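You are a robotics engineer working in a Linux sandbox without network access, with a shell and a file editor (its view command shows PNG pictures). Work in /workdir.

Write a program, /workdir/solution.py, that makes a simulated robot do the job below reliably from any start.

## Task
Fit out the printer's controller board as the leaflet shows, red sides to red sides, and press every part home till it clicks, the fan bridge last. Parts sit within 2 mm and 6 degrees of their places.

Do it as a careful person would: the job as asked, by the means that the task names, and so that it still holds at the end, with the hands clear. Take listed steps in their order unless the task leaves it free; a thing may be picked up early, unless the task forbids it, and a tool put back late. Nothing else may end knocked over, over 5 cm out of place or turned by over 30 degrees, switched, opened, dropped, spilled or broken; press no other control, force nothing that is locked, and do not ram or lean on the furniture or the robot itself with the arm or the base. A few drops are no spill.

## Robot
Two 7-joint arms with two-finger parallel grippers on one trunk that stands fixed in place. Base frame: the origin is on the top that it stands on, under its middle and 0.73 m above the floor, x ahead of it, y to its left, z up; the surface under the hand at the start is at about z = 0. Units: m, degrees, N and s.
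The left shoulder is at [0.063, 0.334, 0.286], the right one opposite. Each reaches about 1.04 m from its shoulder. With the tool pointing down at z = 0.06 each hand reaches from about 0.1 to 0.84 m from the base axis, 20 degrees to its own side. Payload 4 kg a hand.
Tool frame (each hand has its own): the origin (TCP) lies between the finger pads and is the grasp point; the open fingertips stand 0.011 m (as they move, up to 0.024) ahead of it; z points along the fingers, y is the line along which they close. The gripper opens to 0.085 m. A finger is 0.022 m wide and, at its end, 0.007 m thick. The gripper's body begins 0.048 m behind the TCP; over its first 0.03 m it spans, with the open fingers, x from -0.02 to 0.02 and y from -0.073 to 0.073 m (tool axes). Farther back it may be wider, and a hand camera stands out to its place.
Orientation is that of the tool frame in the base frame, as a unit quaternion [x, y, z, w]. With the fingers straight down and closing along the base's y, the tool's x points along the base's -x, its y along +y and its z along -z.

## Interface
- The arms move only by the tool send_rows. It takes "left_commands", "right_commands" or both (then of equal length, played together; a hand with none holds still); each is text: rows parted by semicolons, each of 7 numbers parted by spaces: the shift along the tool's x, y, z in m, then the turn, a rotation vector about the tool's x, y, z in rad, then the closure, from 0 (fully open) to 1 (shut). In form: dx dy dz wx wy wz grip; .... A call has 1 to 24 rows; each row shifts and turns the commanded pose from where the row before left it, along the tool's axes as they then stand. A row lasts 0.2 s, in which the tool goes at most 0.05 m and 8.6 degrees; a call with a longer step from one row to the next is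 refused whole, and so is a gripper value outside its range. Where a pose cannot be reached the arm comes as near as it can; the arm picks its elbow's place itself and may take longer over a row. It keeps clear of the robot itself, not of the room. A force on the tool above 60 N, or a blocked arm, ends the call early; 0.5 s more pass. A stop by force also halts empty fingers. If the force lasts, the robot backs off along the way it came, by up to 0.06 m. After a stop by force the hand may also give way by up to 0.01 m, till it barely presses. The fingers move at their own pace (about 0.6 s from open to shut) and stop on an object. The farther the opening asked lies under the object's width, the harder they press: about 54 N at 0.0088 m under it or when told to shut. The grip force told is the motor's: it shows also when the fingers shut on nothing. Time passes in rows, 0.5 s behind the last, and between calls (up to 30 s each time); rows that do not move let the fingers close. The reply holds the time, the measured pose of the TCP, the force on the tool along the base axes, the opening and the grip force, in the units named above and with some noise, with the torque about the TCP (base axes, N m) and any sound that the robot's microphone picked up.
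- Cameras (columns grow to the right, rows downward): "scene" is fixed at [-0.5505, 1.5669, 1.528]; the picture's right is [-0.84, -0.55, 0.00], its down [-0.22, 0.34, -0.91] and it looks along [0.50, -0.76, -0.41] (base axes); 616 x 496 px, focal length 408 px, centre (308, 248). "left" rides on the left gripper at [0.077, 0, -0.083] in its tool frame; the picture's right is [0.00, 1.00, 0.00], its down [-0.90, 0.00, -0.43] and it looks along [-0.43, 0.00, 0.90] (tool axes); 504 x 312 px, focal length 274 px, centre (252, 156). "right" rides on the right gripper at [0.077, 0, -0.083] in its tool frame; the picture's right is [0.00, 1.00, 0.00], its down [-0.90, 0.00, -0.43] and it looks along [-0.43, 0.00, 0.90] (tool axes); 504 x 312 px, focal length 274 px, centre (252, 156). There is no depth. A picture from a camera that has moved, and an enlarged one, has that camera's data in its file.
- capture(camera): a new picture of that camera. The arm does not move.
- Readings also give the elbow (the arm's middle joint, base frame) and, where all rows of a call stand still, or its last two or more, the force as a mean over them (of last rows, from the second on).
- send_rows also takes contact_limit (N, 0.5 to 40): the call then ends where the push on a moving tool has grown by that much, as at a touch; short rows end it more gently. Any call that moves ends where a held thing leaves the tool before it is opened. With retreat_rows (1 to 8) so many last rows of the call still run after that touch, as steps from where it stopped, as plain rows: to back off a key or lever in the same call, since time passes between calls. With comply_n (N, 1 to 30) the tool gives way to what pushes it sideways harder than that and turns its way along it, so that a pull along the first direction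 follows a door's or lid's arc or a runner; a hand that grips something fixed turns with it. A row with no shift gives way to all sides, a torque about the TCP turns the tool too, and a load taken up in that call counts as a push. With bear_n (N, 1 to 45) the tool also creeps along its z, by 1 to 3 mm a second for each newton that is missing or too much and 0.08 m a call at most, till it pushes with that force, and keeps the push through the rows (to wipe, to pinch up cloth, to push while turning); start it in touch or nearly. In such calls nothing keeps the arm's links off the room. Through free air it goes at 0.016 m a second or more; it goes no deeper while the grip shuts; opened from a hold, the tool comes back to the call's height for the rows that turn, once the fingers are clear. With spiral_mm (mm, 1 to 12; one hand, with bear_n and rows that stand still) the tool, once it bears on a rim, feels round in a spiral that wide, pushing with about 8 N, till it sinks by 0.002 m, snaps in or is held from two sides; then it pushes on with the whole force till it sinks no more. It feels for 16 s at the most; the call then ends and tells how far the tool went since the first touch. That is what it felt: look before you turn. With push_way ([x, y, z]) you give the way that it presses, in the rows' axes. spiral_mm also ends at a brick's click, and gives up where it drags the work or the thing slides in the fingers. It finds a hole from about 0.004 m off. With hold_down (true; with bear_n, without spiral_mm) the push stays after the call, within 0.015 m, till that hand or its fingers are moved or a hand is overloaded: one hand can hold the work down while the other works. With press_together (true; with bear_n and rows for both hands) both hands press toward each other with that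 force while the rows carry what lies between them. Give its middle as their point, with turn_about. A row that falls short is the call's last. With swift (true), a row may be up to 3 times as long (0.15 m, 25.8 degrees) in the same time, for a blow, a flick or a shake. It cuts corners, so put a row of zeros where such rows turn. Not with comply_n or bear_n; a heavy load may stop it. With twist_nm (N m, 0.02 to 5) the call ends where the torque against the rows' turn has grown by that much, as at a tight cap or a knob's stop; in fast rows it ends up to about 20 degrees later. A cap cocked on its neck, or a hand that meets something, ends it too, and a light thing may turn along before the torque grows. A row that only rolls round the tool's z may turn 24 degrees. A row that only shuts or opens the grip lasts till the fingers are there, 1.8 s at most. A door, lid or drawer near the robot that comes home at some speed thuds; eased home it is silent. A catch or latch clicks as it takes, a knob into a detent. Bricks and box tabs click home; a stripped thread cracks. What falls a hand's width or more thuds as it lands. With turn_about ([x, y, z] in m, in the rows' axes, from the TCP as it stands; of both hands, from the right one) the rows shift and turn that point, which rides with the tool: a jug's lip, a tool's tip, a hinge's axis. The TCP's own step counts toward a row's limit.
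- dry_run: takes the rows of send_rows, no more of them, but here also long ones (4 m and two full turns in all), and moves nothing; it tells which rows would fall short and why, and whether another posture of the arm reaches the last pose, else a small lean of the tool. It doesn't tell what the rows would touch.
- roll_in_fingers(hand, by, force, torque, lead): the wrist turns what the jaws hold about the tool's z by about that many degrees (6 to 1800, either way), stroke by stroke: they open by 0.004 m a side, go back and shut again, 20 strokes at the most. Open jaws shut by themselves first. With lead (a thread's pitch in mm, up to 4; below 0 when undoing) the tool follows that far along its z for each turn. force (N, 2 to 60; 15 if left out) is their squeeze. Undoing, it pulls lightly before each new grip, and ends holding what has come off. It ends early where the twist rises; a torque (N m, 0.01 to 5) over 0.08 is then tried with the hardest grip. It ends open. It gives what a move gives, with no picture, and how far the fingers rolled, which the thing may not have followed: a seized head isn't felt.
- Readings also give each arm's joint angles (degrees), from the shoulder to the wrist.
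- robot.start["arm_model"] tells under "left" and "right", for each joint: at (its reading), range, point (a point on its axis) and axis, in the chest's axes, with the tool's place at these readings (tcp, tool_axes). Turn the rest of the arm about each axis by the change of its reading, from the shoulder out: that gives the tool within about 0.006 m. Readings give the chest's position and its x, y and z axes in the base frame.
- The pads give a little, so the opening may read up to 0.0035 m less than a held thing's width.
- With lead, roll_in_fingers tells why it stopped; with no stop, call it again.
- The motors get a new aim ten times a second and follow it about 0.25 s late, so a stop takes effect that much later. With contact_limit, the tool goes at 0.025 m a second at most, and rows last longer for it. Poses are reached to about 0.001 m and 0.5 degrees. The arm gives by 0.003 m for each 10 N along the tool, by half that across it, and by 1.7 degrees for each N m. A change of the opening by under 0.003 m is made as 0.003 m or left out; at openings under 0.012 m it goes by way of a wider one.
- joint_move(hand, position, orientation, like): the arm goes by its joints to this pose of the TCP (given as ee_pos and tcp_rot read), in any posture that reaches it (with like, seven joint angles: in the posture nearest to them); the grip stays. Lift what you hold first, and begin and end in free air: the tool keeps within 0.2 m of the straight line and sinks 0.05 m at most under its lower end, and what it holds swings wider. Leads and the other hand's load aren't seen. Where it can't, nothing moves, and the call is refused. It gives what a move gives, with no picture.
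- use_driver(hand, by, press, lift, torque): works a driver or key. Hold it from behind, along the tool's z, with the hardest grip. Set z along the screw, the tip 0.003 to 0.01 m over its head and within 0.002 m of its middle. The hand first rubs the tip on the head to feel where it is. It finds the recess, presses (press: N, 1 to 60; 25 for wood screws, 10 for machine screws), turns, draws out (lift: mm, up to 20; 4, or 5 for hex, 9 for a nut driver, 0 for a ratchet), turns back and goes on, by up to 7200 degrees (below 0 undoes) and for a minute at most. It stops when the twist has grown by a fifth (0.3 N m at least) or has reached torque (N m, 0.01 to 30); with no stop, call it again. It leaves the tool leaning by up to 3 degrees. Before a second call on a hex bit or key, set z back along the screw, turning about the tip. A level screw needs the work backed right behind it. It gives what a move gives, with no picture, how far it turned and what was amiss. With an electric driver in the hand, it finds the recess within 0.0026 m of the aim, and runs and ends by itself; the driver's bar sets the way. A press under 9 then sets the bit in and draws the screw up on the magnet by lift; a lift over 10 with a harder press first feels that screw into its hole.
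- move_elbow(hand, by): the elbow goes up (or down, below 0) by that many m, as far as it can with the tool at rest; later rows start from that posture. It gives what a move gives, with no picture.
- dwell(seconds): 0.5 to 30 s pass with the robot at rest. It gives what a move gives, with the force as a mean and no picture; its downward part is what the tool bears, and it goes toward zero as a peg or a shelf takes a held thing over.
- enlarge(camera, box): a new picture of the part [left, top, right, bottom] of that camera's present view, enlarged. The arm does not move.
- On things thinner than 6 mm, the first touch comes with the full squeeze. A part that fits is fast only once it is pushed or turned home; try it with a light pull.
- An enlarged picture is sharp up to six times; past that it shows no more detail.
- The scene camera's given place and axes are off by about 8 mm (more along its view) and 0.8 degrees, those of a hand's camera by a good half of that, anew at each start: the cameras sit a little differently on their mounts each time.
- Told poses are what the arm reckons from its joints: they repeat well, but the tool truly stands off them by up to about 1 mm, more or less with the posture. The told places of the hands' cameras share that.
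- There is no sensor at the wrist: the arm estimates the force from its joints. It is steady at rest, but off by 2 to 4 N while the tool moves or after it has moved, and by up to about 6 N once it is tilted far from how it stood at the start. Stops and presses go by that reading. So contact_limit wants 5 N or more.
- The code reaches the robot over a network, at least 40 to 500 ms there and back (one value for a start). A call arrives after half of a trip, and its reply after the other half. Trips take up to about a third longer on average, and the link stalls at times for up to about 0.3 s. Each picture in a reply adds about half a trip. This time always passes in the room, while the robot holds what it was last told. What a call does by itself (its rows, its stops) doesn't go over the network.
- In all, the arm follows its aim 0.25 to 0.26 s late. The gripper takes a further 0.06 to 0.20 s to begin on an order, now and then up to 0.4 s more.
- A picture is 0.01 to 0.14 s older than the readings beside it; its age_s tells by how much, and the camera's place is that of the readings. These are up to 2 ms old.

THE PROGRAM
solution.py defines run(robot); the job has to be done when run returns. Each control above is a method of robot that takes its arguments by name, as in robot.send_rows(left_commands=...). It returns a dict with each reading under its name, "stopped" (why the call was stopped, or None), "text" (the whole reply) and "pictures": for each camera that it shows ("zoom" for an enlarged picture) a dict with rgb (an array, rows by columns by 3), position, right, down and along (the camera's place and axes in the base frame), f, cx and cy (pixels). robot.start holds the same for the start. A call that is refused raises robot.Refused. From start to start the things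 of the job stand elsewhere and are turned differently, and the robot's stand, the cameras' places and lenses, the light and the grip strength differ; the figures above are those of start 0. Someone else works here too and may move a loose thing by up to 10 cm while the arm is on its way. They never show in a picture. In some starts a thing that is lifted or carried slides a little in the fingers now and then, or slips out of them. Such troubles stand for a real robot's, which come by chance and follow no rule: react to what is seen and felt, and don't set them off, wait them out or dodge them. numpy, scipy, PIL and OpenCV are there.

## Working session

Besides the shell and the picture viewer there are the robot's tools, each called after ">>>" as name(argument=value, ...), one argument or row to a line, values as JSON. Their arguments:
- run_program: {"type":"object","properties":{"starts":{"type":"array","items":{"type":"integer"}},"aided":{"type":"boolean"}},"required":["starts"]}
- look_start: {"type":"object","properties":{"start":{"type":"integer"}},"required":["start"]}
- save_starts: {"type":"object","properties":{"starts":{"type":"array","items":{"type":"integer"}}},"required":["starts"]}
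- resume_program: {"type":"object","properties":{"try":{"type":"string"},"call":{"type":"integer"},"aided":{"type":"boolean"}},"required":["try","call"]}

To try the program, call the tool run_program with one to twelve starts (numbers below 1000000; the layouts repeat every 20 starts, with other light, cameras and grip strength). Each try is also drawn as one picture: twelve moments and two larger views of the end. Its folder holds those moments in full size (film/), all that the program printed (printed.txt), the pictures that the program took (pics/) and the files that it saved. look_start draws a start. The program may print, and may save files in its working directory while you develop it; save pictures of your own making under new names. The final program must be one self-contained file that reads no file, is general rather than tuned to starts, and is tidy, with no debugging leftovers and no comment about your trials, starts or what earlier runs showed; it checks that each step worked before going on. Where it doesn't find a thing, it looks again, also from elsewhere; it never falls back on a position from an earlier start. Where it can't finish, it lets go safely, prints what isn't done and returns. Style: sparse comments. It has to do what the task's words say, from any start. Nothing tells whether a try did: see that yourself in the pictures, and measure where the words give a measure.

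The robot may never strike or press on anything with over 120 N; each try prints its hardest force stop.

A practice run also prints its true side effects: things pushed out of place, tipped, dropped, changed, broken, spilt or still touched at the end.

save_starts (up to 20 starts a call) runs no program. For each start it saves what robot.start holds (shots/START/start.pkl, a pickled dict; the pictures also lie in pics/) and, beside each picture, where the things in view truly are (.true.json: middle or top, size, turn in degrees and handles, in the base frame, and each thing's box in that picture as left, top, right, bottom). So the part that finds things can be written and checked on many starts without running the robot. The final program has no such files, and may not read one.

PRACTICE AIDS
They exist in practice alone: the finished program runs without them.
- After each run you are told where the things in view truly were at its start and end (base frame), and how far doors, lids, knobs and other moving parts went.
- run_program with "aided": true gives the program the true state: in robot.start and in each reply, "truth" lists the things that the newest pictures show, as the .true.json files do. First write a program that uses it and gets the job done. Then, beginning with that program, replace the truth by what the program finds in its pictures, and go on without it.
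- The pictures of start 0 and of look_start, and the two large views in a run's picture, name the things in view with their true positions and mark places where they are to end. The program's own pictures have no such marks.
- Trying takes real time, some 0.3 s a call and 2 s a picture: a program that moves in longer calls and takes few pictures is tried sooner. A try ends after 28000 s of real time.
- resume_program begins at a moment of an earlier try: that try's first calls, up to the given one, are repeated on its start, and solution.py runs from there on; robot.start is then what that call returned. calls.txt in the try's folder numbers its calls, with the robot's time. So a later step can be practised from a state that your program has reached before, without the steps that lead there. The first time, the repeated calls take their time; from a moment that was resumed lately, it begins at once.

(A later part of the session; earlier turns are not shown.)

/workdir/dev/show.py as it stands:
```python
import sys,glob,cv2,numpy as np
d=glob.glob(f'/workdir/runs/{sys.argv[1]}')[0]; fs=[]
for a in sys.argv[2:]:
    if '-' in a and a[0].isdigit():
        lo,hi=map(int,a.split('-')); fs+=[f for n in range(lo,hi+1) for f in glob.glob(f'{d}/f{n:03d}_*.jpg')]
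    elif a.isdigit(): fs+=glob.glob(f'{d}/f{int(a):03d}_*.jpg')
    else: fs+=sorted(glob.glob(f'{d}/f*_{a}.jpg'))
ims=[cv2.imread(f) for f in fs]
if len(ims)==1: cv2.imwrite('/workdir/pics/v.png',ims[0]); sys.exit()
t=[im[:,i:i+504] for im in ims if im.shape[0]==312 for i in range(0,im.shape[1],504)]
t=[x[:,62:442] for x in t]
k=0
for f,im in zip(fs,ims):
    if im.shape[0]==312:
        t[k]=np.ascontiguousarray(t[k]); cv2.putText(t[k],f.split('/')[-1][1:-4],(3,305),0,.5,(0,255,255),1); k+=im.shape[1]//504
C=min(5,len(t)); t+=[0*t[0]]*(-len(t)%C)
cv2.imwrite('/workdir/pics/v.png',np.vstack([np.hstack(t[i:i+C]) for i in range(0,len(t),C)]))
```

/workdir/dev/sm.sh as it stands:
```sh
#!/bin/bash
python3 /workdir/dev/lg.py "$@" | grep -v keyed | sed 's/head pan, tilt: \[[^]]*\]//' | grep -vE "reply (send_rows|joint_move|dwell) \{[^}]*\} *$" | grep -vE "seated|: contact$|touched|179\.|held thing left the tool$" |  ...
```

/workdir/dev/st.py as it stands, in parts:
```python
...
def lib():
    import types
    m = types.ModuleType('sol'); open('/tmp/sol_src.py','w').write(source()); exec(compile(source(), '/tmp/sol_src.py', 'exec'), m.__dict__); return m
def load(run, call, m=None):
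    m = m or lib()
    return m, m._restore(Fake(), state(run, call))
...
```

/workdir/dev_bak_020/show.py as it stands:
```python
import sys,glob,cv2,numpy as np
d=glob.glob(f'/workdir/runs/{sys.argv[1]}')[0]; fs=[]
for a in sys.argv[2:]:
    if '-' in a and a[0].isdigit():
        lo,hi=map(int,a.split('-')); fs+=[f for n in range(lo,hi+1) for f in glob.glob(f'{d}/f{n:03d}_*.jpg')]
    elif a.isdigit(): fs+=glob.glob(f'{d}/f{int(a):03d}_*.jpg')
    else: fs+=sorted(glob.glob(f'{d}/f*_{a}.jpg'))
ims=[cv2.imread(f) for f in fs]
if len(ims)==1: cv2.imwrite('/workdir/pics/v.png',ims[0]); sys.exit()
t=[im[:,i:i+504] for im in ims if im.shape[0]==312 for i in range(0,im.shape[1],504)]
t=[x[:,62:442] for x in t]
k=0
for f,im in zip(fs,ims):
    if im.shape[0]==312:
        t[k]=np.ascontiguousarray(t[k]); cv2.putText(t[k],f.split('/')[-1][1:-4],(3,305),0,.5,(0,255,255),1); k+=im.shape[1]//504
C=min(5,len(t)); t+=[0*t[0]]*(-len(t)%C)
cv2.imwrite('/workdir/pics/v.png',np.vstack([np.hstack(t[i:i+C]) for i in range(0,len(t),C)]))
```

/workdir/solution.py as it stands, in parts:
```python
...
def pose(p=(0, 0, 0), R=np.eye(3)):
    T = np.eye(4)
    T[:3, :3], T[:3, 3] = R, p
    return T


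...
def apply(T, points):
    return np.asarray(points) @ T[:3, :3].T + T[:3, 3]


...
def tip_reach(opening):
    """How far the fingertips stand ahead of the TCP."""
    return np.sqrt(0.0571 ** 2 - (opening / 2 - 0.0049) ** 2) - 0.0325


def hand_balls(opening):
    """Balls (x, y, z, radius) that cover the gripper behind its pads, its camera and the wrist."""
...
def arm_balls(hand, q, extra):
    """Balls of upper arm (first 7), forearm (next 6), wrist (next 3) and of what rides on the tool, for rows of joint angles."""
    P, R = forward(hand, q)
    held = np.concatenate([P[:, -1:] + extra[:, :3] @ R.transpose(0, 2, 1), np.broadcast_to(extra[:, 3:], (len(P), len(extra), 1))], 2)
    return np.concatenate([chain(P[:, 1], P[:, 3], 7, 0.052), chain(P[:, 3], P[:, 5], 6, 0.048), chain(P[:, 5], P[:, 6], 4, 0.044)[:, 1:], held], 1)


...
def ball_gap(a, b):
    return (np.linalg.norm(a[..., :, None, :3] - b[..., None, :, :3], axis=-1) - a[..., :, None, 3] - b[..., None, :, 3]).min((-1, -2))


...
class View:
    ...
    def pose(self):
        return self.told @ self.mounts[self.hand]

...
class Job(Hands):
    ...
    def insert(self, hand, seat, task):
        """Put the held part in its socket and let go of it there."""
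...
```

```bash
cd /workdir && cat /tmp/tr.py; cat dev/st.py; cat dev/dbg.py; ls runs/025_start2 | head; ls runs/025_start2/pics | wc -l; ls runs/022_start3; python3 dev/show.py 025_start2 50-53
```

```text
import pickle,sys,numpy as np
np.set_printoptions(precision=1,suppress=True,linewidth=200)
run,lo,hi,h=sys.argv[1],int(sys.argv[2]),int(sys.argv[3]),sys.argv[4]
f=open(f'/workdir/runs/{run}/states.pkl','rb')
while True:
    try: n,s=pickle.load(f)
    except EOFError: break
    if lo<=n<=hi:
        r=s['reply']; print(n,r['time_s'],np.array(r[h+'_ee_pos'])*1000,r[h+'_wrist_force'],r[h+'_opening'],r[h+'_gripper_force'])
"""offline: load(run, call) -> (namespace, job);  cli: st.py RUN CALL probe.py -> solution.py"""
import sys, glob, pickle, base64
def source():
    return "".join(open(f).read() for f in sorted(glob.glob('/workdir/dev/[a-z]_*.py')) + ['/workdir/dev/dbg.py'])
def state(run, call):
    found = None
    with open(f'/workdir/runs/{run}/states.pkl', 'rb') as f:
        while True:
            try: n, s = pickle.load(f)
            except EOFError: return found
            if n <= call: found = s
class Fake:
    offline = True
    start = {}
    class Refused(Exception): pass
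def lib():
    import types
    m = types.ModuleType('sol'); open('/tmp/sol_src.py','w').write(source()); exec(compile(source(), '/tmp/sol_src.py', 'exec'), m.__dict__); return m
def load(run, call, m=None):
    m = m or lib()
    return m, m._restore(Fake(), state(run, call))
if __name__ == '__main__':
    run, call, probe = sys.argv[1], int(sys.argv[2]), sys.argv[3]
    s = base64.b64encode(pickle.dumps(state(run, call))).decode()
    open('/workdir/solution.py', 'w').write(source() + open(probe).read() + f'''

def run(robot):
    import base64
    _S["calls"] = {call}
    probe(_restore(robot, _pickle.loads(base64.b64decode("{s}"))))
''')

import pickle as _pickle, time as _time
np.set_printoptions(precision=3, suppress=True, linewidth=200)
_S = {"n": 0, "calls": 0, "t": 0.0}


def debug(*a):
    with open("/dev/stdout" if _S.get("echo") else "log.txt", "a") as f:
        print(f"[{_S['calls']} {_S['t']:.0f}s]", *[round(float(x), 4) if isinstance(x, (float, np.floating)) else x for x in a], file=f)


def debug_reply(arms, control, arguments):
    _S["calls"] += 1
    _S["t"] = arms.reply["time_s"]
    if control in ("enlarge", "capture"):
        return
    lines = [l for l in arms.reply["text"].splitlines() if not l.startswith(("left_", "right_", "time_s", "chest", "truth", "sound: none", "left joints allow", "right joints allow", "stops so far"))]
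    if lines and lines != _S.get("lines"):
        debug("  reply", control, {k: v for k, v in arguments.items() if k in ("hand", "contact_limit", "bear_n", "spiral_mm")}, " | ".join(lines)[:400])
    _S["lines"] = lines


def debug_trouble(e):
    import traceback
    debug("TROUBLE", e if isinstance(e, Trouble) else "BUG " + traceback.format_exc())


def _draw(v, shape, T, im=None):
    im = np.ascontiguousarray(v.rgb[:, :, ::-1]) if im is None else im
    if hasattr(shape, "points"):
        for u in v.project(apply(T, shape.points[shape.outline(apply(inv(T), v.pose[:3, 3]))])):
            if 0 <= u[0] < im.shape[1] - 1 and 0 <= u[1] < im.shape[0] - 1:
                im[int(round(u[1])), int(round(u[0]))] = (255, 255, 0)
    return im


def debug_fit(what, part, T, support, views):
    _S["n"] += 1
    if T is None:
        return debug(what, part.name, "no views")
    debug(f"#{_S['n']}", what, part.name, round(float(support), 2), "change", untwist(inv(part.pose) @ T) * np.repeat([1000, 57.3], 3))
    im = np.hstack([_draw(v, part.shape, T) for v in views])
    cv2.putText(im, f"{_S['n']} {what} {support:.2f}", (3, 14), 0, .5, (0, 255, 255), 1)
    cv2.imwrite(f"f{_S['n']:03d}_{what}.jpg", im)
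    _pickle.dump((part.name, part.pose, T, [(v.hand, cv2.imencode(".png", v.rgb)[1], v.f, v.centre, v.pose, [(s.lo[0, 1] * 2, P) for s, P in v.fingers], v.gain) for v in views]), open(f"f{_S['n']:03d}.pkl", "wb"))


def debug_survey(job, views):
    _S["n"] += 1
    debug(f"#{_S['n']}", "survey", [(t.name, (t.middle * 1000).round().astype(int).tolist(), round(180 - lean(t.pose))) for t in job.things if t.loose or t.name in ("holder", "leaflet")])
    ims = []
    for v in views[:4]:
        im = None
        for t in job.things:
            im = _draw(v, t.shape, t.pose, im)
        ims.append(im)
    ims += [0 * ims[0]] * (4 - len(ims))
    cv2.imwrite(f"f{_S['n']:03d}_survey.jpg", np.vstack([np.hstack(ims[:2]), np.hstack(ims[2:])]))
    _pickle.dump([(t.name, t.pose, t.loose, HOLDERS.index(t.shape) if t.name == "holder" else t.shape is MAST) for t in job.things], open(f"things{_S['n']:03d}.pkl", "wb"))


def _shape_key(shape):
    for k, v in [*SHAPES.items(), ("BOARD", BOARD), ("H0", HOLDERS[0]), ("H1", HOLDERS[1]), ("LEAFLET", LEAFLET), ("WALL", WALL), ("NEIGHBOURS", NEIGHBOURS), ("FEET", FEET), ("MAST", MAST)]:
        if v is shape:
            return k


def _state(job):
    things = [t for t in job.things if _shape_key(t.shape)]
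    return dict(things=[(t.name, _shape_key(t.shape), {k: v for k, v in vars(t).items() if k not in ("name", "shape", "views")}) for t in things],
                held={h: v and (things.index(v[0]), vars(v[1])) for h, v in job.held.items() if not v or v[0] in things},
                done=[SEATS.index(t) for t in job.done], mount=job.mount, gain=job.gain, closure=job.closure, reply={k: v for k, v in job.reply.items() if k.startswith(("left_", "right_", "time"))})


def _restore(robot, state):
    shapes = {**SHAPES, "BOARD": BOARD, "H0": HOLDERS[0], "H1": HOLDERS[1], "LEAFLET": LEAFLET, "WALL": WALL, "NEIGHBOURS": NEIGHBOURS, "FEET": FEET, "MAST": MAST}
    robot.start["pictures"] = {h: {"rgb": np.full((4, 4, 3), 128.0)} for h in HANDS}
    job = Job(robot)
    job.mount.update(state["mount"])
    job.done = [SEATS[i] for i in state["done"] if isinstance(i, int)]
    job.gain, job.closure = state["gain"], state["closure"]
    job.reply = {**state["reply"], **job.reply}
    for name, key, more in state["things"]:
        job.things.append(Thing(name, shapes[key], None))
        vars(job.things[-1]).update(more)
    job.board = next(t for t in job.things if t.name == "board")
    for h, v in state["held"].items():
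        if v:
            g = Grasp(None, None, None)
            vars(g).update(v[1])
            job.held[h] = job.things[v[0]], g
    return job


_call = Arms.call


def _logged_call(self, control, **arguments):
    if type(self.robot).__name__ != "Fake":
        with open("states.pkl", "ab") as f:
            _pickle.dump((_S["calls"], _state(self)), f)
    reply = _call(self, control, **arguments)
    debug_reply(self, control, arguments)
    return reply


Arms.call = _logged_call
calls.txt
f001_survey.jpg
f002.pkl
f002_inspect.jpg
f003.pkl
f003_pick.jpg
f004.pkl
f004_held.jpg
f005_survey.jpg
f006.pkl
1068
calls.txt
dry.pkl
film
film.png
log.txt
pics
printed.txt
solution.py
states.pkl
```

View /workdir/pics/v.png

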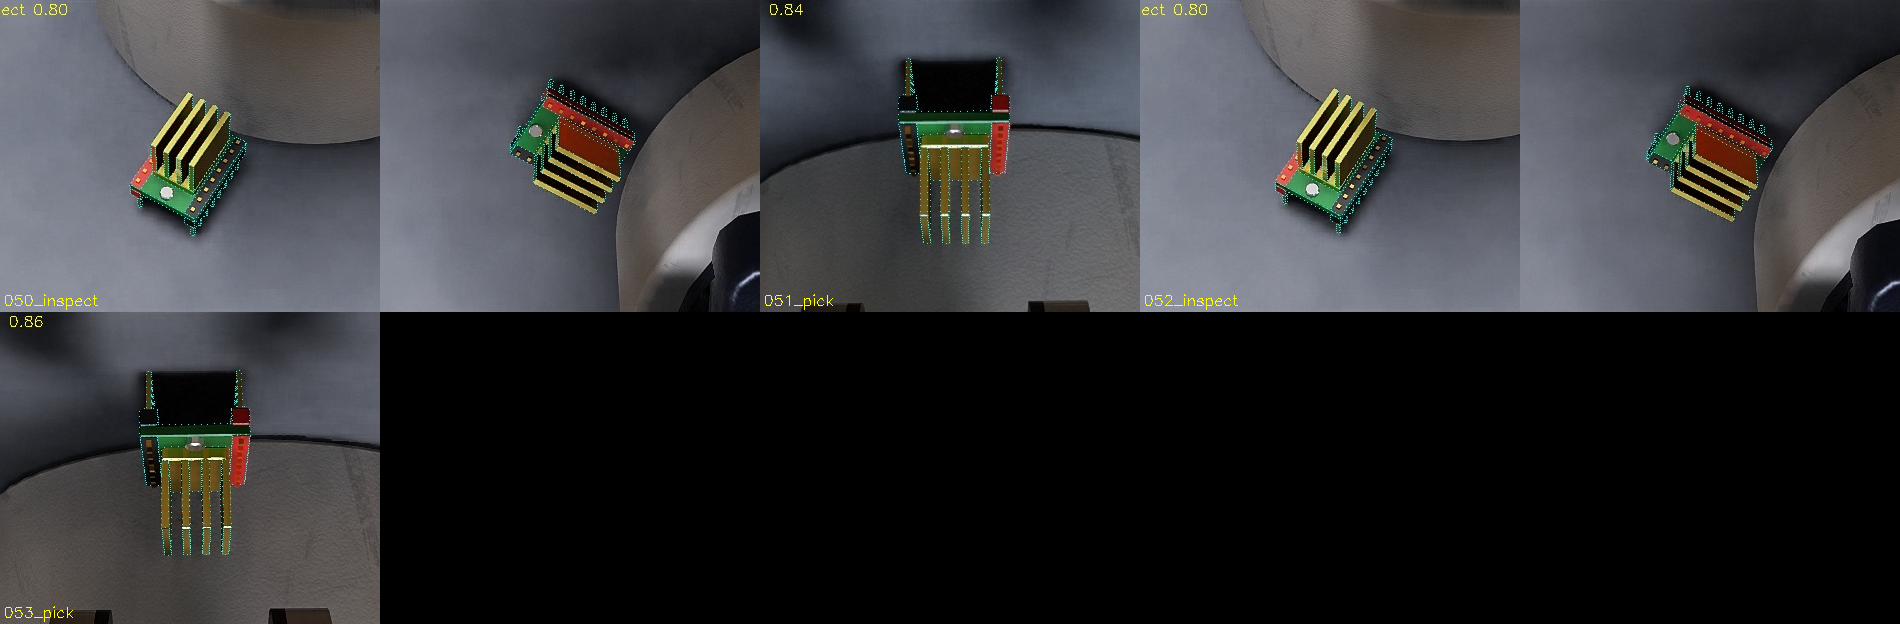

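```bash
cd /workdir && cat > /tmp/near.py <<'EOF'
import sys,pickle,re,numpy as np
sys.path.insert(0,'/workdir/dev')
import st
m=st.lib()
np.set_printoptions(precision=1,suppress=True,linewidth=200)
import glob,os
for run in sorted(glob.glob('/workdir/runs/02[015]_*')):
    log=open(run+'/log.txt').read().splitlines()
    calls={}
    for l in log:
        if "robot's body" in l or ('touched' in l and 'False' in l and float(l.split()[-1])>2) or 'fell short' in l:
            n=int(l[1:].split()[0]); h='left' if 'left' in l.split('row')[0] else 'right'
            calls[n]=(h,l[:0]+('body' if 'body' in l else 'short'))
    if not calls: continue
    f=open(run+'/states.pkl','rb')
    while True:
        try: n,s=pickle.load(f)
        except EOFError: break
        if n in calls:
            h,w=calls[n]; r=s['reply']
            T=m.pose(r[h+'_ee_pos'],m.Rotation.from_quat(r[h+'_tcp_rot']).as_matrix())
            op=r[h+'_opening']
            F=m.apply(T,np.r_[m.FINGER+[0,op/2,0],m.FINGER*[1,-1,1]-[0,op/2,0]]+m.UP*m.tip_reach(op))
            Fo=m.apply(T,np.r_[m.FINGER+[0,.085/2,0],m.FINGER*[1,-1,1]-[0,.085/2,0]]+m.UP*m.tip_reach(.085))
            Fc=m.apply(T,np.r_[m.FINGER,m.FINGER*[1,-1,1]]+m.UP*m.tip_reach(0))
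            B=m.arm_balls(h,np.radians(r[h+'_joint angles']),m.hand_balls(op))[0]
            rr=lambda F:(np.hypot(F[:,0],F[:,1]).min()*1000).round(1)
            print(os.path.basename(run),n,h,w,T[:3,3]*1000,'z',(T[:3,2]).round(2).tolist(),'y',T[:3,1].round(2).tolist(),'op',round(op*1000,1),'r fing',rr(F),rr(Fo),rr(Fc),'tcp r',round(np.hypot(*T[:2,3])*1000,1),'gap trunk',round(m.ball_gap(B,m.TRUNK)*1000,1),'col',round(m.ball_gap(B[11:],m.COLUMNS)*1000,1))
EOF
python3 /tmp/near.py; sed -n '/^def probe/,/^def run/p' runs/022_start3/solution.py
```

```text
020_start1 208 right body [ 59.6 242.3  33.8] z [-0.11, 0.21, -0.97] y [-0.9, -0.44, 0.01] op 28.9 r fing 224.1 206.8 232.7 tcp r 249.5 gap trunk 99.5 col 17.2
020_start1 451 right short [286.1 -68.2 103.5] z [0.01, 0.01, -1.0] y [1.0, 0.0, 0.01] op 22.8 r fing 263.9 233.6 275.0 tcp r 294.1 gap trunk 151.5 col 246.3
020_start1 803 right short [227.2 -41.7 103.2] z [-0.01, -0.02, -1.0] y [1.0, -0.0, -0.01] op 23.5 r fing 200.5 170.3 212.1 tcp r 231.0 gap trunk 92.8 col 240.9
020_start13 1250 left short [226.8  57.8 102.2] z [-0.02, 0.0, -1.0] y [-1.0, 0.01, 0.02] op 23.5 r fing 203.5 174.3 214.9 tcp r 234.0 gap trunk 98.9 col 225.0
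020_start19 636 left short [244.   30.9 110.1] z [0.02, 0.02, -1.0] y [-1.0, 0.01, -0.02] op 14.0 r fing 220.2 184.8 227.2 tcp r 245.9 gap trunk 106.6 col 256.6
021_start3 1560 right body [20.4 66.6 50.7] z [-0.0, 0.0, -1.0] y [1.0, 0.0, -0.0] op 0.0 r fing 57.2 59.8 57.2 tcp r 69.7 gap trunk 6.9 col 111.4
021_start3 1561 right body [22.  67.3 47.4] z [0.01, 0.0, -1.0] y [1.0, -0.0, 0.01] op 0.0 r fing 58.2 59.9 58.2 tcp r 70.8 gap trunk 7.2 col 111.1
021_start3 1563 right body [21.8 67.4 47.6] z [0.01, 0.0, -1.0] y [1.0, -0.0, 0.01] op 0.0 r fing 58.3 60.1 58.3 tcp r 70.8 gap trunk 6.9 col 111.3
025_start2 543 right body [79.   9.2 32.6] z [-0.6, 0.35, -0.72] y [-0.49, -0.87, -0.01] op 20.4 r fing 49.4 49.0 56.2 tcp r 79.5 gap trunk 7.2 col 203.7
025_start2 544 right short [79.1  9.3 32.7] z [-0.6, 0.34, -0.72] y [-0.49, -0.87, -0.01] op 20.4 r fing 49.6 49.0 56.3 tcp r 79.6 gap trunk 7.2 col 203.7
025_start2 545 right body [79.1  9.3 32.6] z [-0.6, 0.34, -0.72] y [-0.49, -0.87, -0.01] op 20.4 r fing 49.6 49.0 56.3 tcp r 79.6 gap trunk 7.2 col 203.7
025_start2 889 left short [ 70.9 -34.3  40.4] z [-0.61, 0.37, -0.7] y [-0.52, -0.85, 0.01] op 18.9 r fing 53.3 72.1 53.3 tcp r 78.8 gap trunk 21.5 col 159.3
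025_start2 913 right short [ 71.6 -33.9  40.3] z [-0.61, 0.36, -0.7] y [-0.51, -0.86, -0.0] op 18.3 r fing 53.8 72.6 53.8 tcp r 79.2 gap trunk 21.4 col 160.1
025_start2 946 left short [ 70.3 -34.1  37.7] z [-0.61, 0.36, -0.71] y [0.52, 0.86, -0.0] op 18.0 r fing 52.8 72.0 52.8 tcp r 78.1 gap trunk 20.0 col 160.8
025_start2 984 right short [ 71.8 -34.4  40.2] z [-0.61, 0.36, -0.71] y [0.52, 0.86, -0.01] op 18.9 r fing 54.2 73.0 54.2 tcp r 79.6 gap trunk 21.6 col 160.7
025_start2 1010 left short [ 71.2 -34.2  40.6] z [-0.61, 0.37, -0.7] y [-0.51, -0.86, -0.0] op 18.3 r fing 53.6 72.7 53.6 tcp r 79.0 gap trunk 21.9 col 160.2
025_start2 1033 right short [ 71.7 -35.2  39.8] z [-0.61, 0.36, -0.71] y [-0.52, -0.86, 0.0] op 18.0 r fing 54.5 73.6 54.5 tcp r 79.9 gap trunk 22.1 col 159.1
025_start2 1059 left short [ 71.2 -34.8  40.9] z [-0.61, 0.36, -0.71] y [0.52, 0.86, -0.01] op 18.3 r fing 53.9 73.0 53.9 tcp r 79.2 gap trunk 21.1 col 160.8
025_start2 1097 right short [ 72.  -34.3  40.3] z [-0.61, 0.37, -0.71] y [0.52, 0.85, -0.0] op 18.3 r fing 54.3 72.8 54.3 tcp r 79.8 gap trunk 22.5 col 161.1
025_start2 1791 left short [ 71.9 -34.1  40. ] z [-0.61, 0.36, -0.7] y [-0.51, -0.86, 0.0] op 18.9 r fing 54.1 72.9 54.1 tcp r 79.6 gap trunk 22.6 col 160.5
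025_start2 1824 left short [ 71.4 -34.6  40.1] z [-0.61, 0.36, -0.71] y [0.52, 0.86, -0.01] op 18.9 r fing 54.0 72.9 54.0 tcp r 79.3 gap trunk 21.5 col 160.9
025_start2 1862 right short [ 71.7 -34.3  41.6] z [-0.6, 0.37, -0.71] y [-0.52, -0.85, -0.0] op 18.0 r fing 54.0 72.6 54.0 tcp r 79.5 gap trunk 21.9 col 158.3
025_start2 1895 right short [ 71.6 -34.1  39.1] z [-0.61, 0.37, -0.71] y [0.52, 0.85, -0.0] op 18.3 r fing 53.8 72.4 53.9 tcp r 79.3 gap trunk 21.7 col 160.6
025_start2 1920 left short [ 71.4 -34.2  40.2] z [-0.6, 0.37, -0.71] y [-0.52, -0.85, -0.0] op 18.9 r fing 53.7 72.4 53.8 tcp r 79.2 gap trunk 21.3 col 159.2
025_start2 1944 right short [ 71.7 -34.8  39.9] z [-0.6, 0.37, -0.71] y [-0.52, -0.85, 0.0] op 18.0 r fing 54.3 73.0 54.3 tcp r 79.7 gap trunk 21.6 col 158.3
025_start2 1972 left short [ 71.4 -34.3  40.3] z [-0.6, 0.36, -0.71] y [0.52, 0.86, -0.0] op 18.9 r fing 53.9 72.7 53.9 tcp r 79.2 gap trunk 21.6 col 161.0
025_start2 2010 right short [ 71.6 -34.3  40.3] z [-0.61, 0.37, -0.7] y [0.52, 0.86, -0.0] op 18.3 r fing 53.9 72.7 53.9 tcp r 79.4 gap trunk 22.0 col 160.7
```

```bash
cd /workdir && cat dev/j_look.py dev/g_find.py
```

```text
# ---------------------------------------------------------------- looking

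class Lost(Trouble):
    """A part is not where it was thought to be."""


AROUND = range(0, 360, 45)


def in_sight(part, eye, screens):
    """The share of a part's edges that the screens (shape, pose) leave open to a point."""
    rays = apply(part.pose, part.shape.points[part.shape.outline(apply(inv(part.pose), eye))]) - eye
    return np.mean(np.all([np.ones(len(rays), bool)] + [shape.cast(apply(inv(T), eye), rays @ T[:3, :3]).min(0) > 0.99 for shape, T in screens], 0))


class Eyes(Arms):
    """Keeps the list of things true by looking at them."""

    def zoom(self, hand, low, high):
        return self.call("enlarge", camera=hand, box=[*map(float, low), *map(float, high)])["pictures"]["zoom"]

    def pixel(self, hand, point):
        x, y, z = apply(inv(self.tool(hand) @ CAMERA @ self.mount[hand]), point)
        return PICTURE / 2 + FOCAL * np.array([x, y]) / max(z, 0.01), z

    def picture(self, hand, point, size):
        """An enlargement in which a thing of that size at that point fits."""
        centre, depth = self.pixel(hand, point)
        half = PICTURE / 2 / np.clip(PICTURE[1] * depth / (FOCAL * size), 1, 6)
        centre = np.clip(centre, half, PICTURE - half)
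        return View(self, hand, self.zoom(hand, centre - half, centre + half))

    def panorama(self, hand):
        """The whole view at twice the size."""
        tiles = [[self.zoom(hand, PICTURE / 2 * (u, v), PICTURE / 2 * (u + 1, v + 1)) for u in (0, 1)] for v in (0, 1)]
        return View(self, hand, {**tiles[0][0], "rgb": np.vstack([np.hstack([t["rgb"] for t in row]) for row in tiles])})

    def spread(self, hand):
        if self.closure[hand]:
            self.set_opening(hand, FULL_OPENING)

    def rest(self):
        self.call("dwell", seconds=0.6)

    def vantages(self, hand, point, azimuths, lean, distances, subject=None):
        """Places from which a hand's camera has a point in sight, as (posture, tool pose, azimuth, cost); the cheapest first."""
        found = []
        for azimuth, distance in itertools.product(azimuths, distances):
            eye = (view_pose(point, distance, azimuth, lean) @ CAMERA)[:3, 3]
            sight = chain(eye, point + 0.06 * unit(eye - point), 12, 0.01)
            if any(a == azimuth for _, _, a, _ in found) or ball_gap(sight, np.r_[TRUNK, COLUMNS, self.balls(OTHER[hand])[:-7]]) < 0:
                continue
            screens = nearby(self.standing(subject), point, distance)
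            if any(shape.cast(apply(inv(T), eye), ((point - eye) @ T[:3, :3])[None]).min() < 1 - 0.012 / distance for shape, T in screens):
                continue
            hidden = 1 - in_sight(subject, eye, screens) if subject and subject.loose else 0
            for roll in range(0, 360, 90):
                T = view_pose(point, distance, azimuth, lean, roll)
                for cost, q in self.choices(hand, T)[:1]:
                    if ball_gap(sight[2:], arm_balls(hand, q, np.zeros((0, 4)))[0, :13]) > 0:
                        found.append((q, T, azimuth, cost + 20 * distance + 25 * hidden))
        return sorted(found, key=lambda f: f[3])

    def face(self, hand, point, azimuths, lean, distances, subject=None):
        """Turn a hand's camera on a point; gives the azimuth it looks from, or None."""
        reached = self.reach(hand, self.vantages(hand, point, azimuths, lean, distances, subject)[:3])
        if reached:
            self.rest()
        return reached and reached[2]

    def visit(self, stances):
        for hand, T in stances:
            self.park(OTHER[hand])
            if self.reach(hand, [(q, T) for _, q in self.choices(hand, T)[:4]]):
                self.rest()
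                yield hand

    def overview(self, elsewhere=False):
        """Stances from which the hands together see the whole bench: the plain ones, or others drawn by lot."""
        stances, y = [], self.board.pose[1, 3]
        for hand in HANDS[::-1]:
            if not elsewhere:
                stances += [(hand, view_pose((x, y + dy * SIDE[hand], 0), 0.48, roll=roll)) for x, dy, roll in ((0.25, 0.2, 0), (0.22, 0.12, 180))]
                continue
            self.park(OTHER[hand])
            for x, dy in ((0.12, 0.02), (0.34, 0.05), (0.34, 0.28), (0.12, 0.28)):
                point = np.array([x, y + dy * SIDE[hand], 0.05])
                some = self.vantages(hand, point, np.add(AROUND, self.random.uniform(0, 45)), 25, (0.36, 0.45))
                stances += [(hand, some[self.random.integers(len(some))][1])] if some else []
        return stances

    def set_up(self):
        """Find the board, the leaflet and the way the cameras sit, and then all the rest."""
        wall = Thing("wall", WALL, pose((0.385, 1.2, 0), turn((0, 1, 0), 20)))
        self.mount = {h: np.eye(4) for h in HANDS}
        self.things = [wall, Thing("robot", FEET, np.eye(4)), Thing("robot", MAST, np.eye(4))]
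        for hand in HANDS:
            self.move(hand, shifted(self.tool(hand), UP * max(0.37 - self.tool(hand)[2, 3], 0)), 0.04)
        for hand in self.visit([(h, view_pose((0.24, y, 0), 0.5)) for h, y in (("right", 0.1), ("right", -0.1), ("left", 0.3), ("left", 0.1))]):
            self.board = find_board(View(self, hand, self.call("capture", camera=hand)["pictures"][hand]), self.random)
            if self.board:
                break
        else:
            raise Trouble("the board is not to be seen")
        centre, far, near = self.board.middle, [], []
        self.things += [self.board, Thing("neighbours", NEIGHBOURS, pose((0, centre[1], 0)))]
        cover = Thing("cover", Shape([block("any", 230, 0, 250, 500, 0, 50)]), pose((0, centre[1], 0)))
        self.things.append(cover)
        for hand in HANDS[::-1]:
            far += [self.panorama(hand) for _ in self.visit([s for s in self.overview() if s[0] == hand])]
            for azimuths, lean in (((90, 45, 135), 35), ((0, 180), 25), ((270, 315, 225), 35), ((45, 225), 30), ((135, 315), 30)):
                if self.face(hand, centre, azimuths, lean, (0.24, 0.32, 0.4), cover) is not None:
                    near.append(self.picture(hand, centre, 0.14))
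        self.things.remove(cover)
        support = calibrate(self.board, near + far, self.random)
        debug("calibrated", len(near), len(far), support, self.board.pose[:3, 3], [untwist(m) * 1000 for m in self.mount.values()])
        if support < 0.5:
            raise Trouble("the board does not look as it should")
        wall.pose[1, 3] = self.board.pose[1, 3] - 0.35
        self.things.append(find_leaflet(far, self.board))
        self.survey(views=far)
        return True

    def survey(self, elsewhere=False, views=None):
        """Find the holders and the loose parts anew."""
        for hand in HANDS:
            self.park(hand)
            self.spread(hand)
        stances = self.overview(elsewhere)
        views = views or [self.panorama(hand) for hand in self.visit(stances)]
        fixed = [t for t in self.things if not t.loose and t.name != "holder"]
        scans = [Scan(view, fixed) for view in views]
        holders = find_holders(scans, self.board, self.random)
        big = max(holders, [t for t in self.things if t.name == "holder"], key=len) + find_bridge(scans, self.board)
        spots, zooms = find_spots(scans, self.board), []
        self.things = fixed + big
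        for hand in self.visit(stances[::-1]):
            zooms.append([])
            for _, point, _ in spots:
                if (np.abs(self.pixel(hand, point)[0] / PICTURE - 0.5) < 0.48).all() and not showing(zooms[-1], point, 0.025):
                    zooms[-1].append(self.picture(hand, point, 0.05))
        for part in find_parts(spots, zooms, self.things, self.random):
            if sum(t.name == part.name for t in self.things) < sum(seat[0] == part.name for seat in SEATS):
                self.things.append(part)
        debug_survey(self, views)

    def locate(self, part, views, anew=False, wander=0.6):
        """Fit a part's pose, starting from where it is thought to be; gives the pose and the edge support."""
        shape, point, others = part.shape, part.middle, self.standing(part)
        views = showing(views, point, 0.004) or views
        if part.name == "bridge":
            return fit_edges(shape, part.pose, views, (4, 3) + REACHES, (3, 3, 3, 5, 5, 5), nearby(others, point, 0.1), wander)
        scans = [Scan(view, [t for t in others if t.name != "wall"], point) for view in views]
        stages = [(12, 16, 2.5, 10), (6, 20, 1.5, 5), (3, 24, 0.6, 2)]
        poses = [part.pose, *search(shape, np.tile(part.pose, (12, 1, 1)), scans, stages, self.random)[0]]
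        if anew:
            poses += [T for _, T in guesses(shape, point, None, scans, self.random)[:5]]
        T, support, score = refine(shape, poses, scans, nearby(others, point), wander)
        if part.name in KEYED:
            debug("keyed", merit(support, score), merit(*refine(shape, [T @ HALF_TURN], scans, nearby(others, point), wander)[1:]))
            T, support, _ = refine(shape, [T, T @ HALF_TURN], scans, nearby(others, point), wander)
        return T, support

    def inspect(self, part):
        """Look at a part from near by and from two sides, and place it and its neighbours anew."""
        point, views, azimuths = part.middle, [], AROUND
        for hand in sorted(HANDS, key=lambda h: (0.2 - point[1]) * SIDE[h]):
            while len(views) < 2:
                self.park(OTHER[hand])
                self.spread(hand)
                azimuth = self.face(hand, point, azimuths, 30, np.array([0.22, 0.3, 0.38]) + 0.5 * part.shape.radius, part)
                if azimuth is None:
                    break
                views.append(self.picture(hand, point, 0.035 + 1.7 * part.shape.radius))
                azimuths = [a for a in azimuths if 80 < (a - azimuth) % 360 < 280]
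        T, support = self.locate(part, views, anew=True) if views else (None, 0)
        debug_fit("inspect", part, T, support, views)
        if support < 0.55:
            raise Lost(f"the {part.name} is not where it was")
        part.pose, part.views = T, views
        for other in self.standing(part):
            if other.loose and other.name != "bridge" and len(showing(views, other.middle, 0.006)) == 2:
                T, support = self.locate(other, views)
                other.pose = T if support > 0.6 else other.pose

    def register(self, view):
        """Shift a view so that it has the board just where it is known to be."""
        T, support = fit_edges(BOARD, self.board.pose, [view], REACHES, (2, 2, 2, 0.15, 0.15, 0.15), [(t.shape, t.pose) for t in self.things if t.name in SHAPES])
        debug("register", view.hand, round(float(support), 2), (T[:3, 3] - self.board.pose[:3, 3]) / MM)
        if support > 0.35:
            view.told = self.board.pose @ inv(T) @ view.told
        return view

# ---------------------------------------------------------------- finding the things of the job

REACHES = (2, 1.6, 1.2, 1, 0.8, 0.6, 0.45, 0.3)
ANY_TURN = Rotation.random(1500, random_state=1).as_matrix()
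SPOT_HUES = {"red": ("blue driver", "gold driver", "red fuse", "relay"), "gold": ("blue driver", "gold driver", "relay", "stick"),
             "green": ("gold driver", "plug"), "blue": ("blue driver", "blue fuse"), "purple": ("blue driver",)}


@functools.cache
def resting_turns(shape):
    """For each broad face of a shape's hull, the turns in which the shape lies on it."""
    hull = ConvexHull(shape.corners)
    corners, normals = shape.corners[hull.simplices], hull.equations[:, :3]
    areas = np.linalg.norm(np.cross(corners[:, 1] - corners[:, 0], corners[:, 2] - corners[:, 0]), axis=1) / 2
    areas, faces = (normals @ normals.T > 0.999) @ areas, []
    for i in np.argsort(-areas):
        if areas[i] > 10 * MM ** 2 and all(normals[i] @ n < 0.985 for n in faces):
            faces.append(normals[i])
    faces = [n for n in faces if np.abs(n).max() > 0.95]
    return [np.array([turn(UP, yaw) @ Rotation.align_vectors(-UP, n)[0].as_matrix() for yaw in range(0, 360, 12)]) for n in faces]


def placed(turns, local, points):
    """Poses with the given turns that put a point of the shape at the given points."""
    poses = np.tile(np.eye(4), (len(turns), 1, 1))
    poses[:, :3, :3], poses[:, :3, 3] = turns, points - turns @ local
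    return poses


def resting(shape, low=-0.0005, high=0.024):
    def settle(poses):
        lowest = (poses[:, 2, :3] @ shape.corners.T).min(1) + poses[:, 2, 3]
        poses[:, 2, 3] += np.clip(lowest, low, high) - lowest
        return poses
    return settle


def showing(views, point, radius=0.008):
    """The views in which a point is well inside and not behind a finger."""
    return [v for v in views if v.inside(v.project(point), radius * v.f / np.linalg.norm(point - v.pose[:3, 3])) and not v.hidden(point[None])[0]]


def guesses(shape, point, hue, scans, random):
    """Poses, lying on a face or at any slant, in which a shape would explain a coloured spot and what is round it."""
    tinted = np.array([c == hue or (c, hue) == ("pin", "gold") for c in shape.colours])
    local = np.average((shape.lo + shape.hi)[tinted] / 2, 0, np.prod(shape.hi - shape.lo, 1)[tinted]) if tinted.any() else shape.middle
    settle, found = resting(shape), []
    for turns in resting_turns(shape):
        seeds = placed(np.tile(turns, (12, 1, 1)), local, point + random.normal(0, 0.003, (12 * len(turns), 3)))
        seeds[::2] = resting(shape, 0, 0)(seeds[::2])
        poses, scores = search(shape, settle(seeds), scans, [(12, 12, 2.5, 7), (5, 20, 1.6, 4), (3, 24, 0.7, 3)], random, LEVEL + [0, 0, 1, 0, 0, 0], settle=settle)
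        found += zip(scores[:2], poses)
    seeds = placed(ANY_TURN, local, point + random.normal(0, 0.002, (len(ANY_TURN), 3)))
    poses, scores = search(shape, settle(seeds), scans, [(50, 12, 3, 14), (24, 20, 2, 9), (12, 24, 1.2, 5), (8, 24, 0.6, 3)], random, settle=settle)
    return sorted(found + list(zip(scores[:4], poses)), key=lambda f: -f[0])


def refine(shape, poses, scans, others=(), wander=0.6):
    """Edge fit from several poses; gives the best pose, its edge support and its colour score for each view."""
    results = []
    for T in poses:
        T, support = fit_edges(shape, T, [s.view for s in scans], REACHES, others=others, wander=wander)
        results.append((T, support, sum(s.score(shape, T[None], 0.3, 400)[0] for s in scans) / sum(s.trust for s in scans)))
    return max(results, key=lambda r: merit(*r[1:]))


def merit(support, score):
    return 300 * support + score


def nearby(things, point, reach=0.03):
    return [(t.shape, t.pose) for t in things if t.shape.distance(apply(inv(t.pose), point[None]))[0] < reach]


def identify(names, point, hue, scans, things, random):
    """The part, of those named, that is best seen at a spot: name, pose, edge support, colour score."""
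    tries = {name: guesses(SHAPES[name], point, hue, scans, random) for name in names}
    best, results = max(found[0][0] for found in tries.values()), []
    for name, found in tries.items():
        poses = [T for score, T in found[:8] if score > best - 0.25 * abs(best) - 30 * len(scans)]
        if poses:
            results.append((name, *refine(SHAPES[name], poses, scans, nearby(things, point))))
    return max(results, key=lambda r: merit(*r[2:]))


def bench_grid(board, z):
    x, y = np.meshgrid(np.arange(-0.085, 0.58, 0.002), board.pose[1, 3] + np.arange(-0.66, 0.415, 0.002), indexing="ij")
    return np.dstack([x, y, np.full_like(x, z)])


def from_above(scan, image, grid):
    pixels = (scan.cells(scan.view.project(grid)) - 0.5).astype(np.float32)
    return cv2.remap(image.astype(np.float32), pixels[..., 0], pixels[..., 1], cv2.INTER_LINEAR)


def find_spots(scans, board):
    """Coloured spots that the known things do not explain, as (strength, point, hue); the strongest first."""
    grids, heat = np.array([bench_grid(board, z) for z in (0.005, 0.013, 0.021, 0.032)]), 0
    for scan in scans:
        extra = [np.maximum(scan.member[COLOURS.index(c)] - np.maximum(scan.known, scan.member[COLOURS.index("orange")]), 0) for c in SPOT_HUES]
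        heat = heat + np.array([[cv2.GaussianBlur(from_above(scan, image, grid), (0, 0), 1.5) for grid in grids] for image in extra]) ** 2
    spots = []
    while len(spots) < 40 and heat.max() > 0.12:
        k, *cell = np.unravel_index(heat.argmax(), heat.shape)
        spots.append((heat.max(), grids[tuple(cell)], list(SPOT_HUES)[k]))
        heat[k] *= np.linalg.norm(grids[0, ..., :2] - spots[-1][1][:2], axis=2) > 0.014
    return spots


def find_parts(spots, zooms, things, random):
    """The parts that explain the spots, given the enlargements taken at each stance; the surest first."""
    found = []
    for strength, point, hue in spots:
        known = things + [t for _, t in found]
        views = [min(some, key=lambda v: np.abs(v.project(point) / v.size - 0.5).max()) for some in (showing(z, point, 0.012) for z in zooms) if some]
        scans = [Scan(view, known, point) for view in views]
        left = [scan.unexplained(point, hue) for scan in scans]
        if sum(left) < 0.25:
            continue
        for scan, share in zip(scans, left):
            scan.trust = np.clip(1.5 * share / max(left), 0.1, 1)
        name, T, support, score = identify(SPOT_HUES[hue], point, hue, scans, known, random)
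        debug("spot", point, hue, round(float(strength), 2), np.round(left, 2), name, support, score)
        part = Thing(name, SHAPES[name], T)
        if support > (0.5 if score > 12 else 0.7) and merit(support, score) > 190 and not nearby(things, part.middle, 0):
            found.append((merit(support, score), part))
    return [thing for _, thing in sorted(found, key=lambda f: -f[0])]


def level_poses(xs, ys, yaws, base=np.eye(3)):
    return np.array([pose((x, y, 0), R) for R in [turn(UP, yaw) @ base for yaw in yaws] for x in xs for y in ys])


def find_board(view, random):
    seeds = level_poses(np.arange(0.14, 0.42, 0.008), np.arange(-0.3, 0.5, 0.008), (-100, -90, -80))
    poses, scores = search(BOARD, seeds, [Scan(view)], [(40, 20, 4, 4), (10, 30, 2, 2), (4, 30, 1, 1)], random, LEVEL, 300)
    debug("board", poses[0][:3, 3], scores[0])
    return Thing("board", BOARD, poses[0]) if scores[0] > 500 else None


def calibrate(board, views, random):
    """Find the board's pose together with the way each camera sits on its hand."""
    for view in views:
        seeds = np.array([shifted(board.pose, (x * MM, y * MM, 0)) for x in range(-22, 23, 2) for y in range(-22, 23, 2)])
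        T = search(BOARD, seeds, [Scan(view)], [(6, 20, 2, 1), (3, 24, 1, 0.5), (2, 24, 0.5, 0.2)], random, LEVEL, 1200)[0][0]
        view.nudge = untwist(inv(view.pose) @ board.pose @ inv(T) @ view.pose)
    board.pose, support = fit_edges(BOARD, board.pose, views, (2, 2, 1.5, 1.5, 1, 1, 1, 0.7, 0.7, 0.5, 0.5, 0.4, 0.3, 0.3), (20, 20, 0.5, 0.1, 0.1, 5), wander=0.4, calibrate=True)
    return support


def find_leaflet(views, board):
    """Its foot is a long step from table to paper behind the board; its ends are steps along its leaning face."""
    def steps(T, along, across, axis):
        grid, total = apply(T, along[:, None] + across), 0
        for view, level in zip(views, levels):
            image = cv2.remap(level, np.float32(view.project(grid)), None, cv2.INTER_LINEAR)
            image[(image == 0) | view.hidden(grid.reshape(-1, 3)).reshape(image.shape)] = np.nan
            rise = np.nan_to_num(image[4:] - image[:-4])
            total = total + np.clip(rise, -0.3, 0.3).mean(1)
        return along[2:-2, axis], cv2.blur(total, (1, 3)).ravel()

    tries, levels = [], [np.log(view.rgb.max(2) + np.float32(20)) for view in views]
    for yaw in range(-8, 9, 2):
        T = pose(board.pose[:3, 3], turn(UP, yaw))
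        x, rise = steps(T, np.arange(0.09, 0.28, 0.002)[:, None] * [1, 0, 0], np.arange(-0.17, 0.17, 0.005)[:, None] * [0, 1, 0], 0)
        tries.append((rise.max(), T @ pose((x[rise.argmax()], 0, 0), turn((0, 1, 0), 20))))
    T = max(tries, key=lambda t: t[0])[1]
    y, rise = steps(T, np.arange(-0.31, 0.31, 0.002)[:, None] * [0, 1, 0], np.arange(0.005, 0.08, 0.004)[:, None] * UP, 1)
    return Thing("leaflet", LEAFLET, shifted(T @ pose((0, y[(rise[:-210] - rise[210:]).argmax()] + 0.21, 0)), (-0.003, 0, 0)))


def find_holders(scans, board, random):
    holders = []
    seeds = level_poses(np.arange(0.05, 0.42, 0.025), board.pose[1, 3] + np.arange(-0.4, 0.401, 0.025), range(0, 180, 20))
    for _ in HOLDERS:
        poses, scores = search(HOLDERS[0], seeds, scans, [(20, 20, 10, 8), (6, 30, 4, 4), (3, 30, 1.5, 1.5)], random, LEVEL, 200)
        debug("holder", scores[0], poses[0][:3, 3])
        if scores[0] < 2000:
            break
        near = [s.view for s in scans]
        fits = [(*fit_edges(shape, poses[0] @ pose(R=turn(UP, yaw)), near, (4, 3, 2, 1.5, 1, 0.7), (5, 5, 0.1, 0.1, 0.1, 5)), shape)
                for shape in HOLDERS for yaw in (0, 180)]
        T, _, shape = max(fits, key=lambda f: f[1])
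        holders.append(Thing("holder", shape, T))
        for scan in scans:
            scan.add(shape, T)
    return holders


def find_bridge(scans, board):
    """The fan is a dark ring between a lighter hub and a lighter frame; the deck's edges tell which way it points."""
    grid, r = bench_grid(board, 0.043), np.hypot(*np.indices((25, 25)) - 12) * 2
    zones = [np.float32(zone / zone.sum()) for zone in ((r > 10) & (r < 17), r < 6.5, (r > 19.5) & (r < 24))]
    heat = 0
    for scan in scans:
        level = np.log(scan.rgb.max(2) + 20)
        valid = cv2.erode(from_above(scan, scan.depth > (0.045 - scan.eye[2]) / np.minimum(scan.rays[..., 2], -0.01), grid), np.uint8(r < 20)) > 0.9
        image = from_above(scan, level, grid)
        ring, hub, rim = (cv2.filter2D(image, -1, zone) for zone in zones)
        spread = np.sqrt(np.maximum(cv2.filter2D(image ** 2, -1, zones[0]) - ring ** 2, 0))
        heat = heat + valid * np.maximum(np.minimum(hub, rim) - ring - 0.4 * spread, 0)
    heat, best = cv2.GaussianBlur(heat, (0, 0), 0.8), (None, 0.0)
    for _ in range(3):
        point = grid[np.unravel_index(heat.argmax(), heat.shape)]
        views = showing([s.view for s in scans], point, 0.015)
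        if heat.max() > 0.05 and views:
            tries = [fit_edges(SHAPES["bridge"], pose(point * [1, 1, 0], turn(UP, yaw)), views, (4, 3, 2, 1), (3, 3, 1, 0.3, 0.3, 8)) for yaw in range(0, 180, 8)]
            result = fit_edges(SHAPES["bridge"], max(tries, key=lambda t: t[1])[0], views, REACHES, (3, 3, 3, 3, 3, 3))
            best = max(best, result, key=lambda b: b[1])
        heat = heat * (np.linalg.norm(grid - point, axis=2) > 0.02)
    if best[1] < 0.45:
        return []
    for scan in scans:
        scan.add(SHAPES["bridge"], best[0])
    return [Thing("bridge", SHAPES["bridge"], best[0])]
```

```bash
cd /workdir && dev/sm.sh 025_start3 | cut -c1-200 | sed -n 1,90p
```

```text
118 #1 survey bridge[362,24,21] plug[180,-132,7] stick[340,165,28] relay[47,-174,8] red fu[159,108,2] blue f[211,-2,15] gold d[195,248,7] blue d[374,-146,7] blue d[110,-56,7] blue d[153,152,
124 plan blue driver [0.152 0.152 0.007] 5.1 right 0.0203 0.0293 13.1207 True
244 #7 survey bridge[362,23,21] plug[180,-132,7] red fu[158,108,3] stick[340,165,26] relay[48,-174,8] blue f[211,-1,14] gold d[195,248,7] blue d[374,-146,7] blue d[110,-56,7] blue d[276,87,1
250 plan blue driver [0.276 0.087 0.011] 3.5 right 0.0151 0.0241 0.3153 True
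345 plan blue driver [ 0.374 -0.146 0.007] 5.1 right 0.0203 0.0293 13.0874 True
377 #20 held blue driver 0.5 change [-0.1 0.0 0.0 0.1 0.7 0.3]
430 plan blue driver [ 0.11 -0.056 0.008] 9.0 left 0.0203 0.0293 31.3021 True
439 #25 pick blue driver 0.6 change [ 0.7 -0.3 -0.1 -0.0 0.3 0.0]
520 plan gold driver [0.195 0.248 0.007] 6.1 right 0.0203 0.0293 1.8151 True
616 plan red fuse [0.158 0.108 0.002] 10.4 right 0.0182 0.0272 3.0514 True
713 #43 survey bridge[362,24,21] plug[180,-132,7] stick[340,166,25] red fu[187,75,2] relay[48,-174,8] blue f[211,-1,14]
719 aside red fuse [0.187 0.075 0.002] 1.6555 right 0.0189 0.0279 5.1168
734 lay red fuse right [0.138 0.147 0.003]
746 plan red fuse [0.138 0.147 0.002] 7.9 right 0.0182 0.0272 2.633 True
977 #52 survey bridge[362,23,22] plug[180,-132,7] stick[339,165,28] red fu[209,10,19] relay[48,-174,9] blue f[211,-2,14]
983 aside red fuse [0.209 0.009 0.019] 16.4582 right 0.0124 0.0215 27.6803
997 #55 held red fuse 0.5 change [ 0.6 0.1 -0.0 0.1 0.1 -0.3]
998 lay red fuse right [0.143 0.093 0.003]
1010 #56 inspect red fuse 0.8 change [-2.0 1.7 -1.8 1.3 4.6 -0.3]
1010 plan red fuse [0.141 0.09 0.002] 10.5 right 0.0182 0.0272 3.8807 True
1062 #62 held red fuse 0.6 change [-0.1 -0.1 -0.4 -0.3 -0.5 -0.0]
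1081  reply send_rows {} left hand out of reach, approached as far as the arm can: row 3 (row 3: the arm would meet the other arm; short by 0.01 m and 0.0 degrees) | 
1090 #64 inspect blue fuse 0.8 change [ 1.7 0.2 -0.3 -3.7 -0.1 -177.4]
1090 aside blue fuse [ 0.211 -0.004 0.014] 5.0977 right 0.0182 0.0242 15.1029
1105 lay blue fuse right [0.136 0.089 0.003]
1118 plan blue fuse [0.136 0.088 0.002] 7.9 right 0.0182 0.0272 2.4335 True
1208 #69 survey bridge[362,24,21] plug[180,-132,7] relay[48,-174,8] stick[340,165,27] blue f[101,105,2]
1214 plan blue fuse [0.101 0.106 0.002] 11.5 right 0.0182 0.0272 3.2002 True
1436 #75 survey bridge[362,23,21] plug[179,-131,8] stick[339,165,28] relay[48,-174,8] blue f[264,25,18]
1442 drag blue fuse right [0.264 0.025 0.022] [0.267 0.041 0.022]
1458 #77 inspect blue fuse 0.8 change [ -0.4 -8.8 2.1 18.0 39.9 172.2]
1458 drag blue fuse right [0.267 0.041 0.016] [0.264 0.036 0.016]
1475 #78 inspect blue fuse 0.8 change [ 1.4 -1.0 -3.7 -1.6 -12.5 1.1]
1475 drag blue fuse right [0.268 0.035 0.017] [0.272 0.037 0.017]
1492 #79 inspect blue fuse 0.8 change [-0.2 -0.1 -6.3 0.1 5.2 -0.1]
1492 TROUBLE the blue fuse cannot be got at
1498 TROUBLE the blue fuse cannot be got at
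1504 TROUBLE the blue fuse cannot be got at
1510 TROUBLE the blue fuse cannot be got at
1516 plan relay [ 0.048 -0.174 0.008] 3.7 left 0.022 0.031 1.2623 True
1527 #84 pick relay 0.0 change [0.0 0.1 0.0 0.0 0.0 0.1]
1528 TROUBLE the relay has moved
1541 #85 inspect relay 0.0 change [ -0.9 -2.0 26.4 -62.5 78.6 80.6]
1541 TROUBLE the relay is not where it was
1616 #86 survey bridge[362,24,21] plug[180,-132,7] relay[94,-245,8] stick[339,165,27] blue f[276,36,14]
1624 plan relay [ 0.095 -0.244 0.008] 4.3 left 0.022 0.031 15.1615 True
1718 #95 inspect plug 0.9 change [ 0.4 -0.1 -0.1 0.1 -0.8 -180.0]
1718 plan plug [ 0.18 -0.132 0.007] 4.0 left 0.021 0.03 0.3456 True
1807 plan stick [0.339 0.165 0.027] 0.4 right 0.0074 0.0164 0.7487 False
1865 TROUBLE the blue fuse cannot be got at
1871 TROUBLE the blue fuse cannot be got at
1877 TROUBLE the blue fuse cannot be got at
1883 TROUBLE the blue fuse cannot be got at
1889 TROUBLE the blue fuse cannot be got at
1895 aside blue fuse [0.276 0.035 0.014] 20.8426 right 0.0189 0.0225 19.252
1910 lay blue fuse right [0.129 0.116 0.003]
1922 plan blue fuse [0.129 0.116 0.002] 7.9 right 0.0182 0.0272 2.8012 True
1977 #123 held blue fuse 0.6 change [-0.4 -0.2 -0.1 -0.2 -0.0 0.2]
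2008 plan bridge [0.362 0.023 0.021] 0.3 right 0.04 0.049 0.227 False
```

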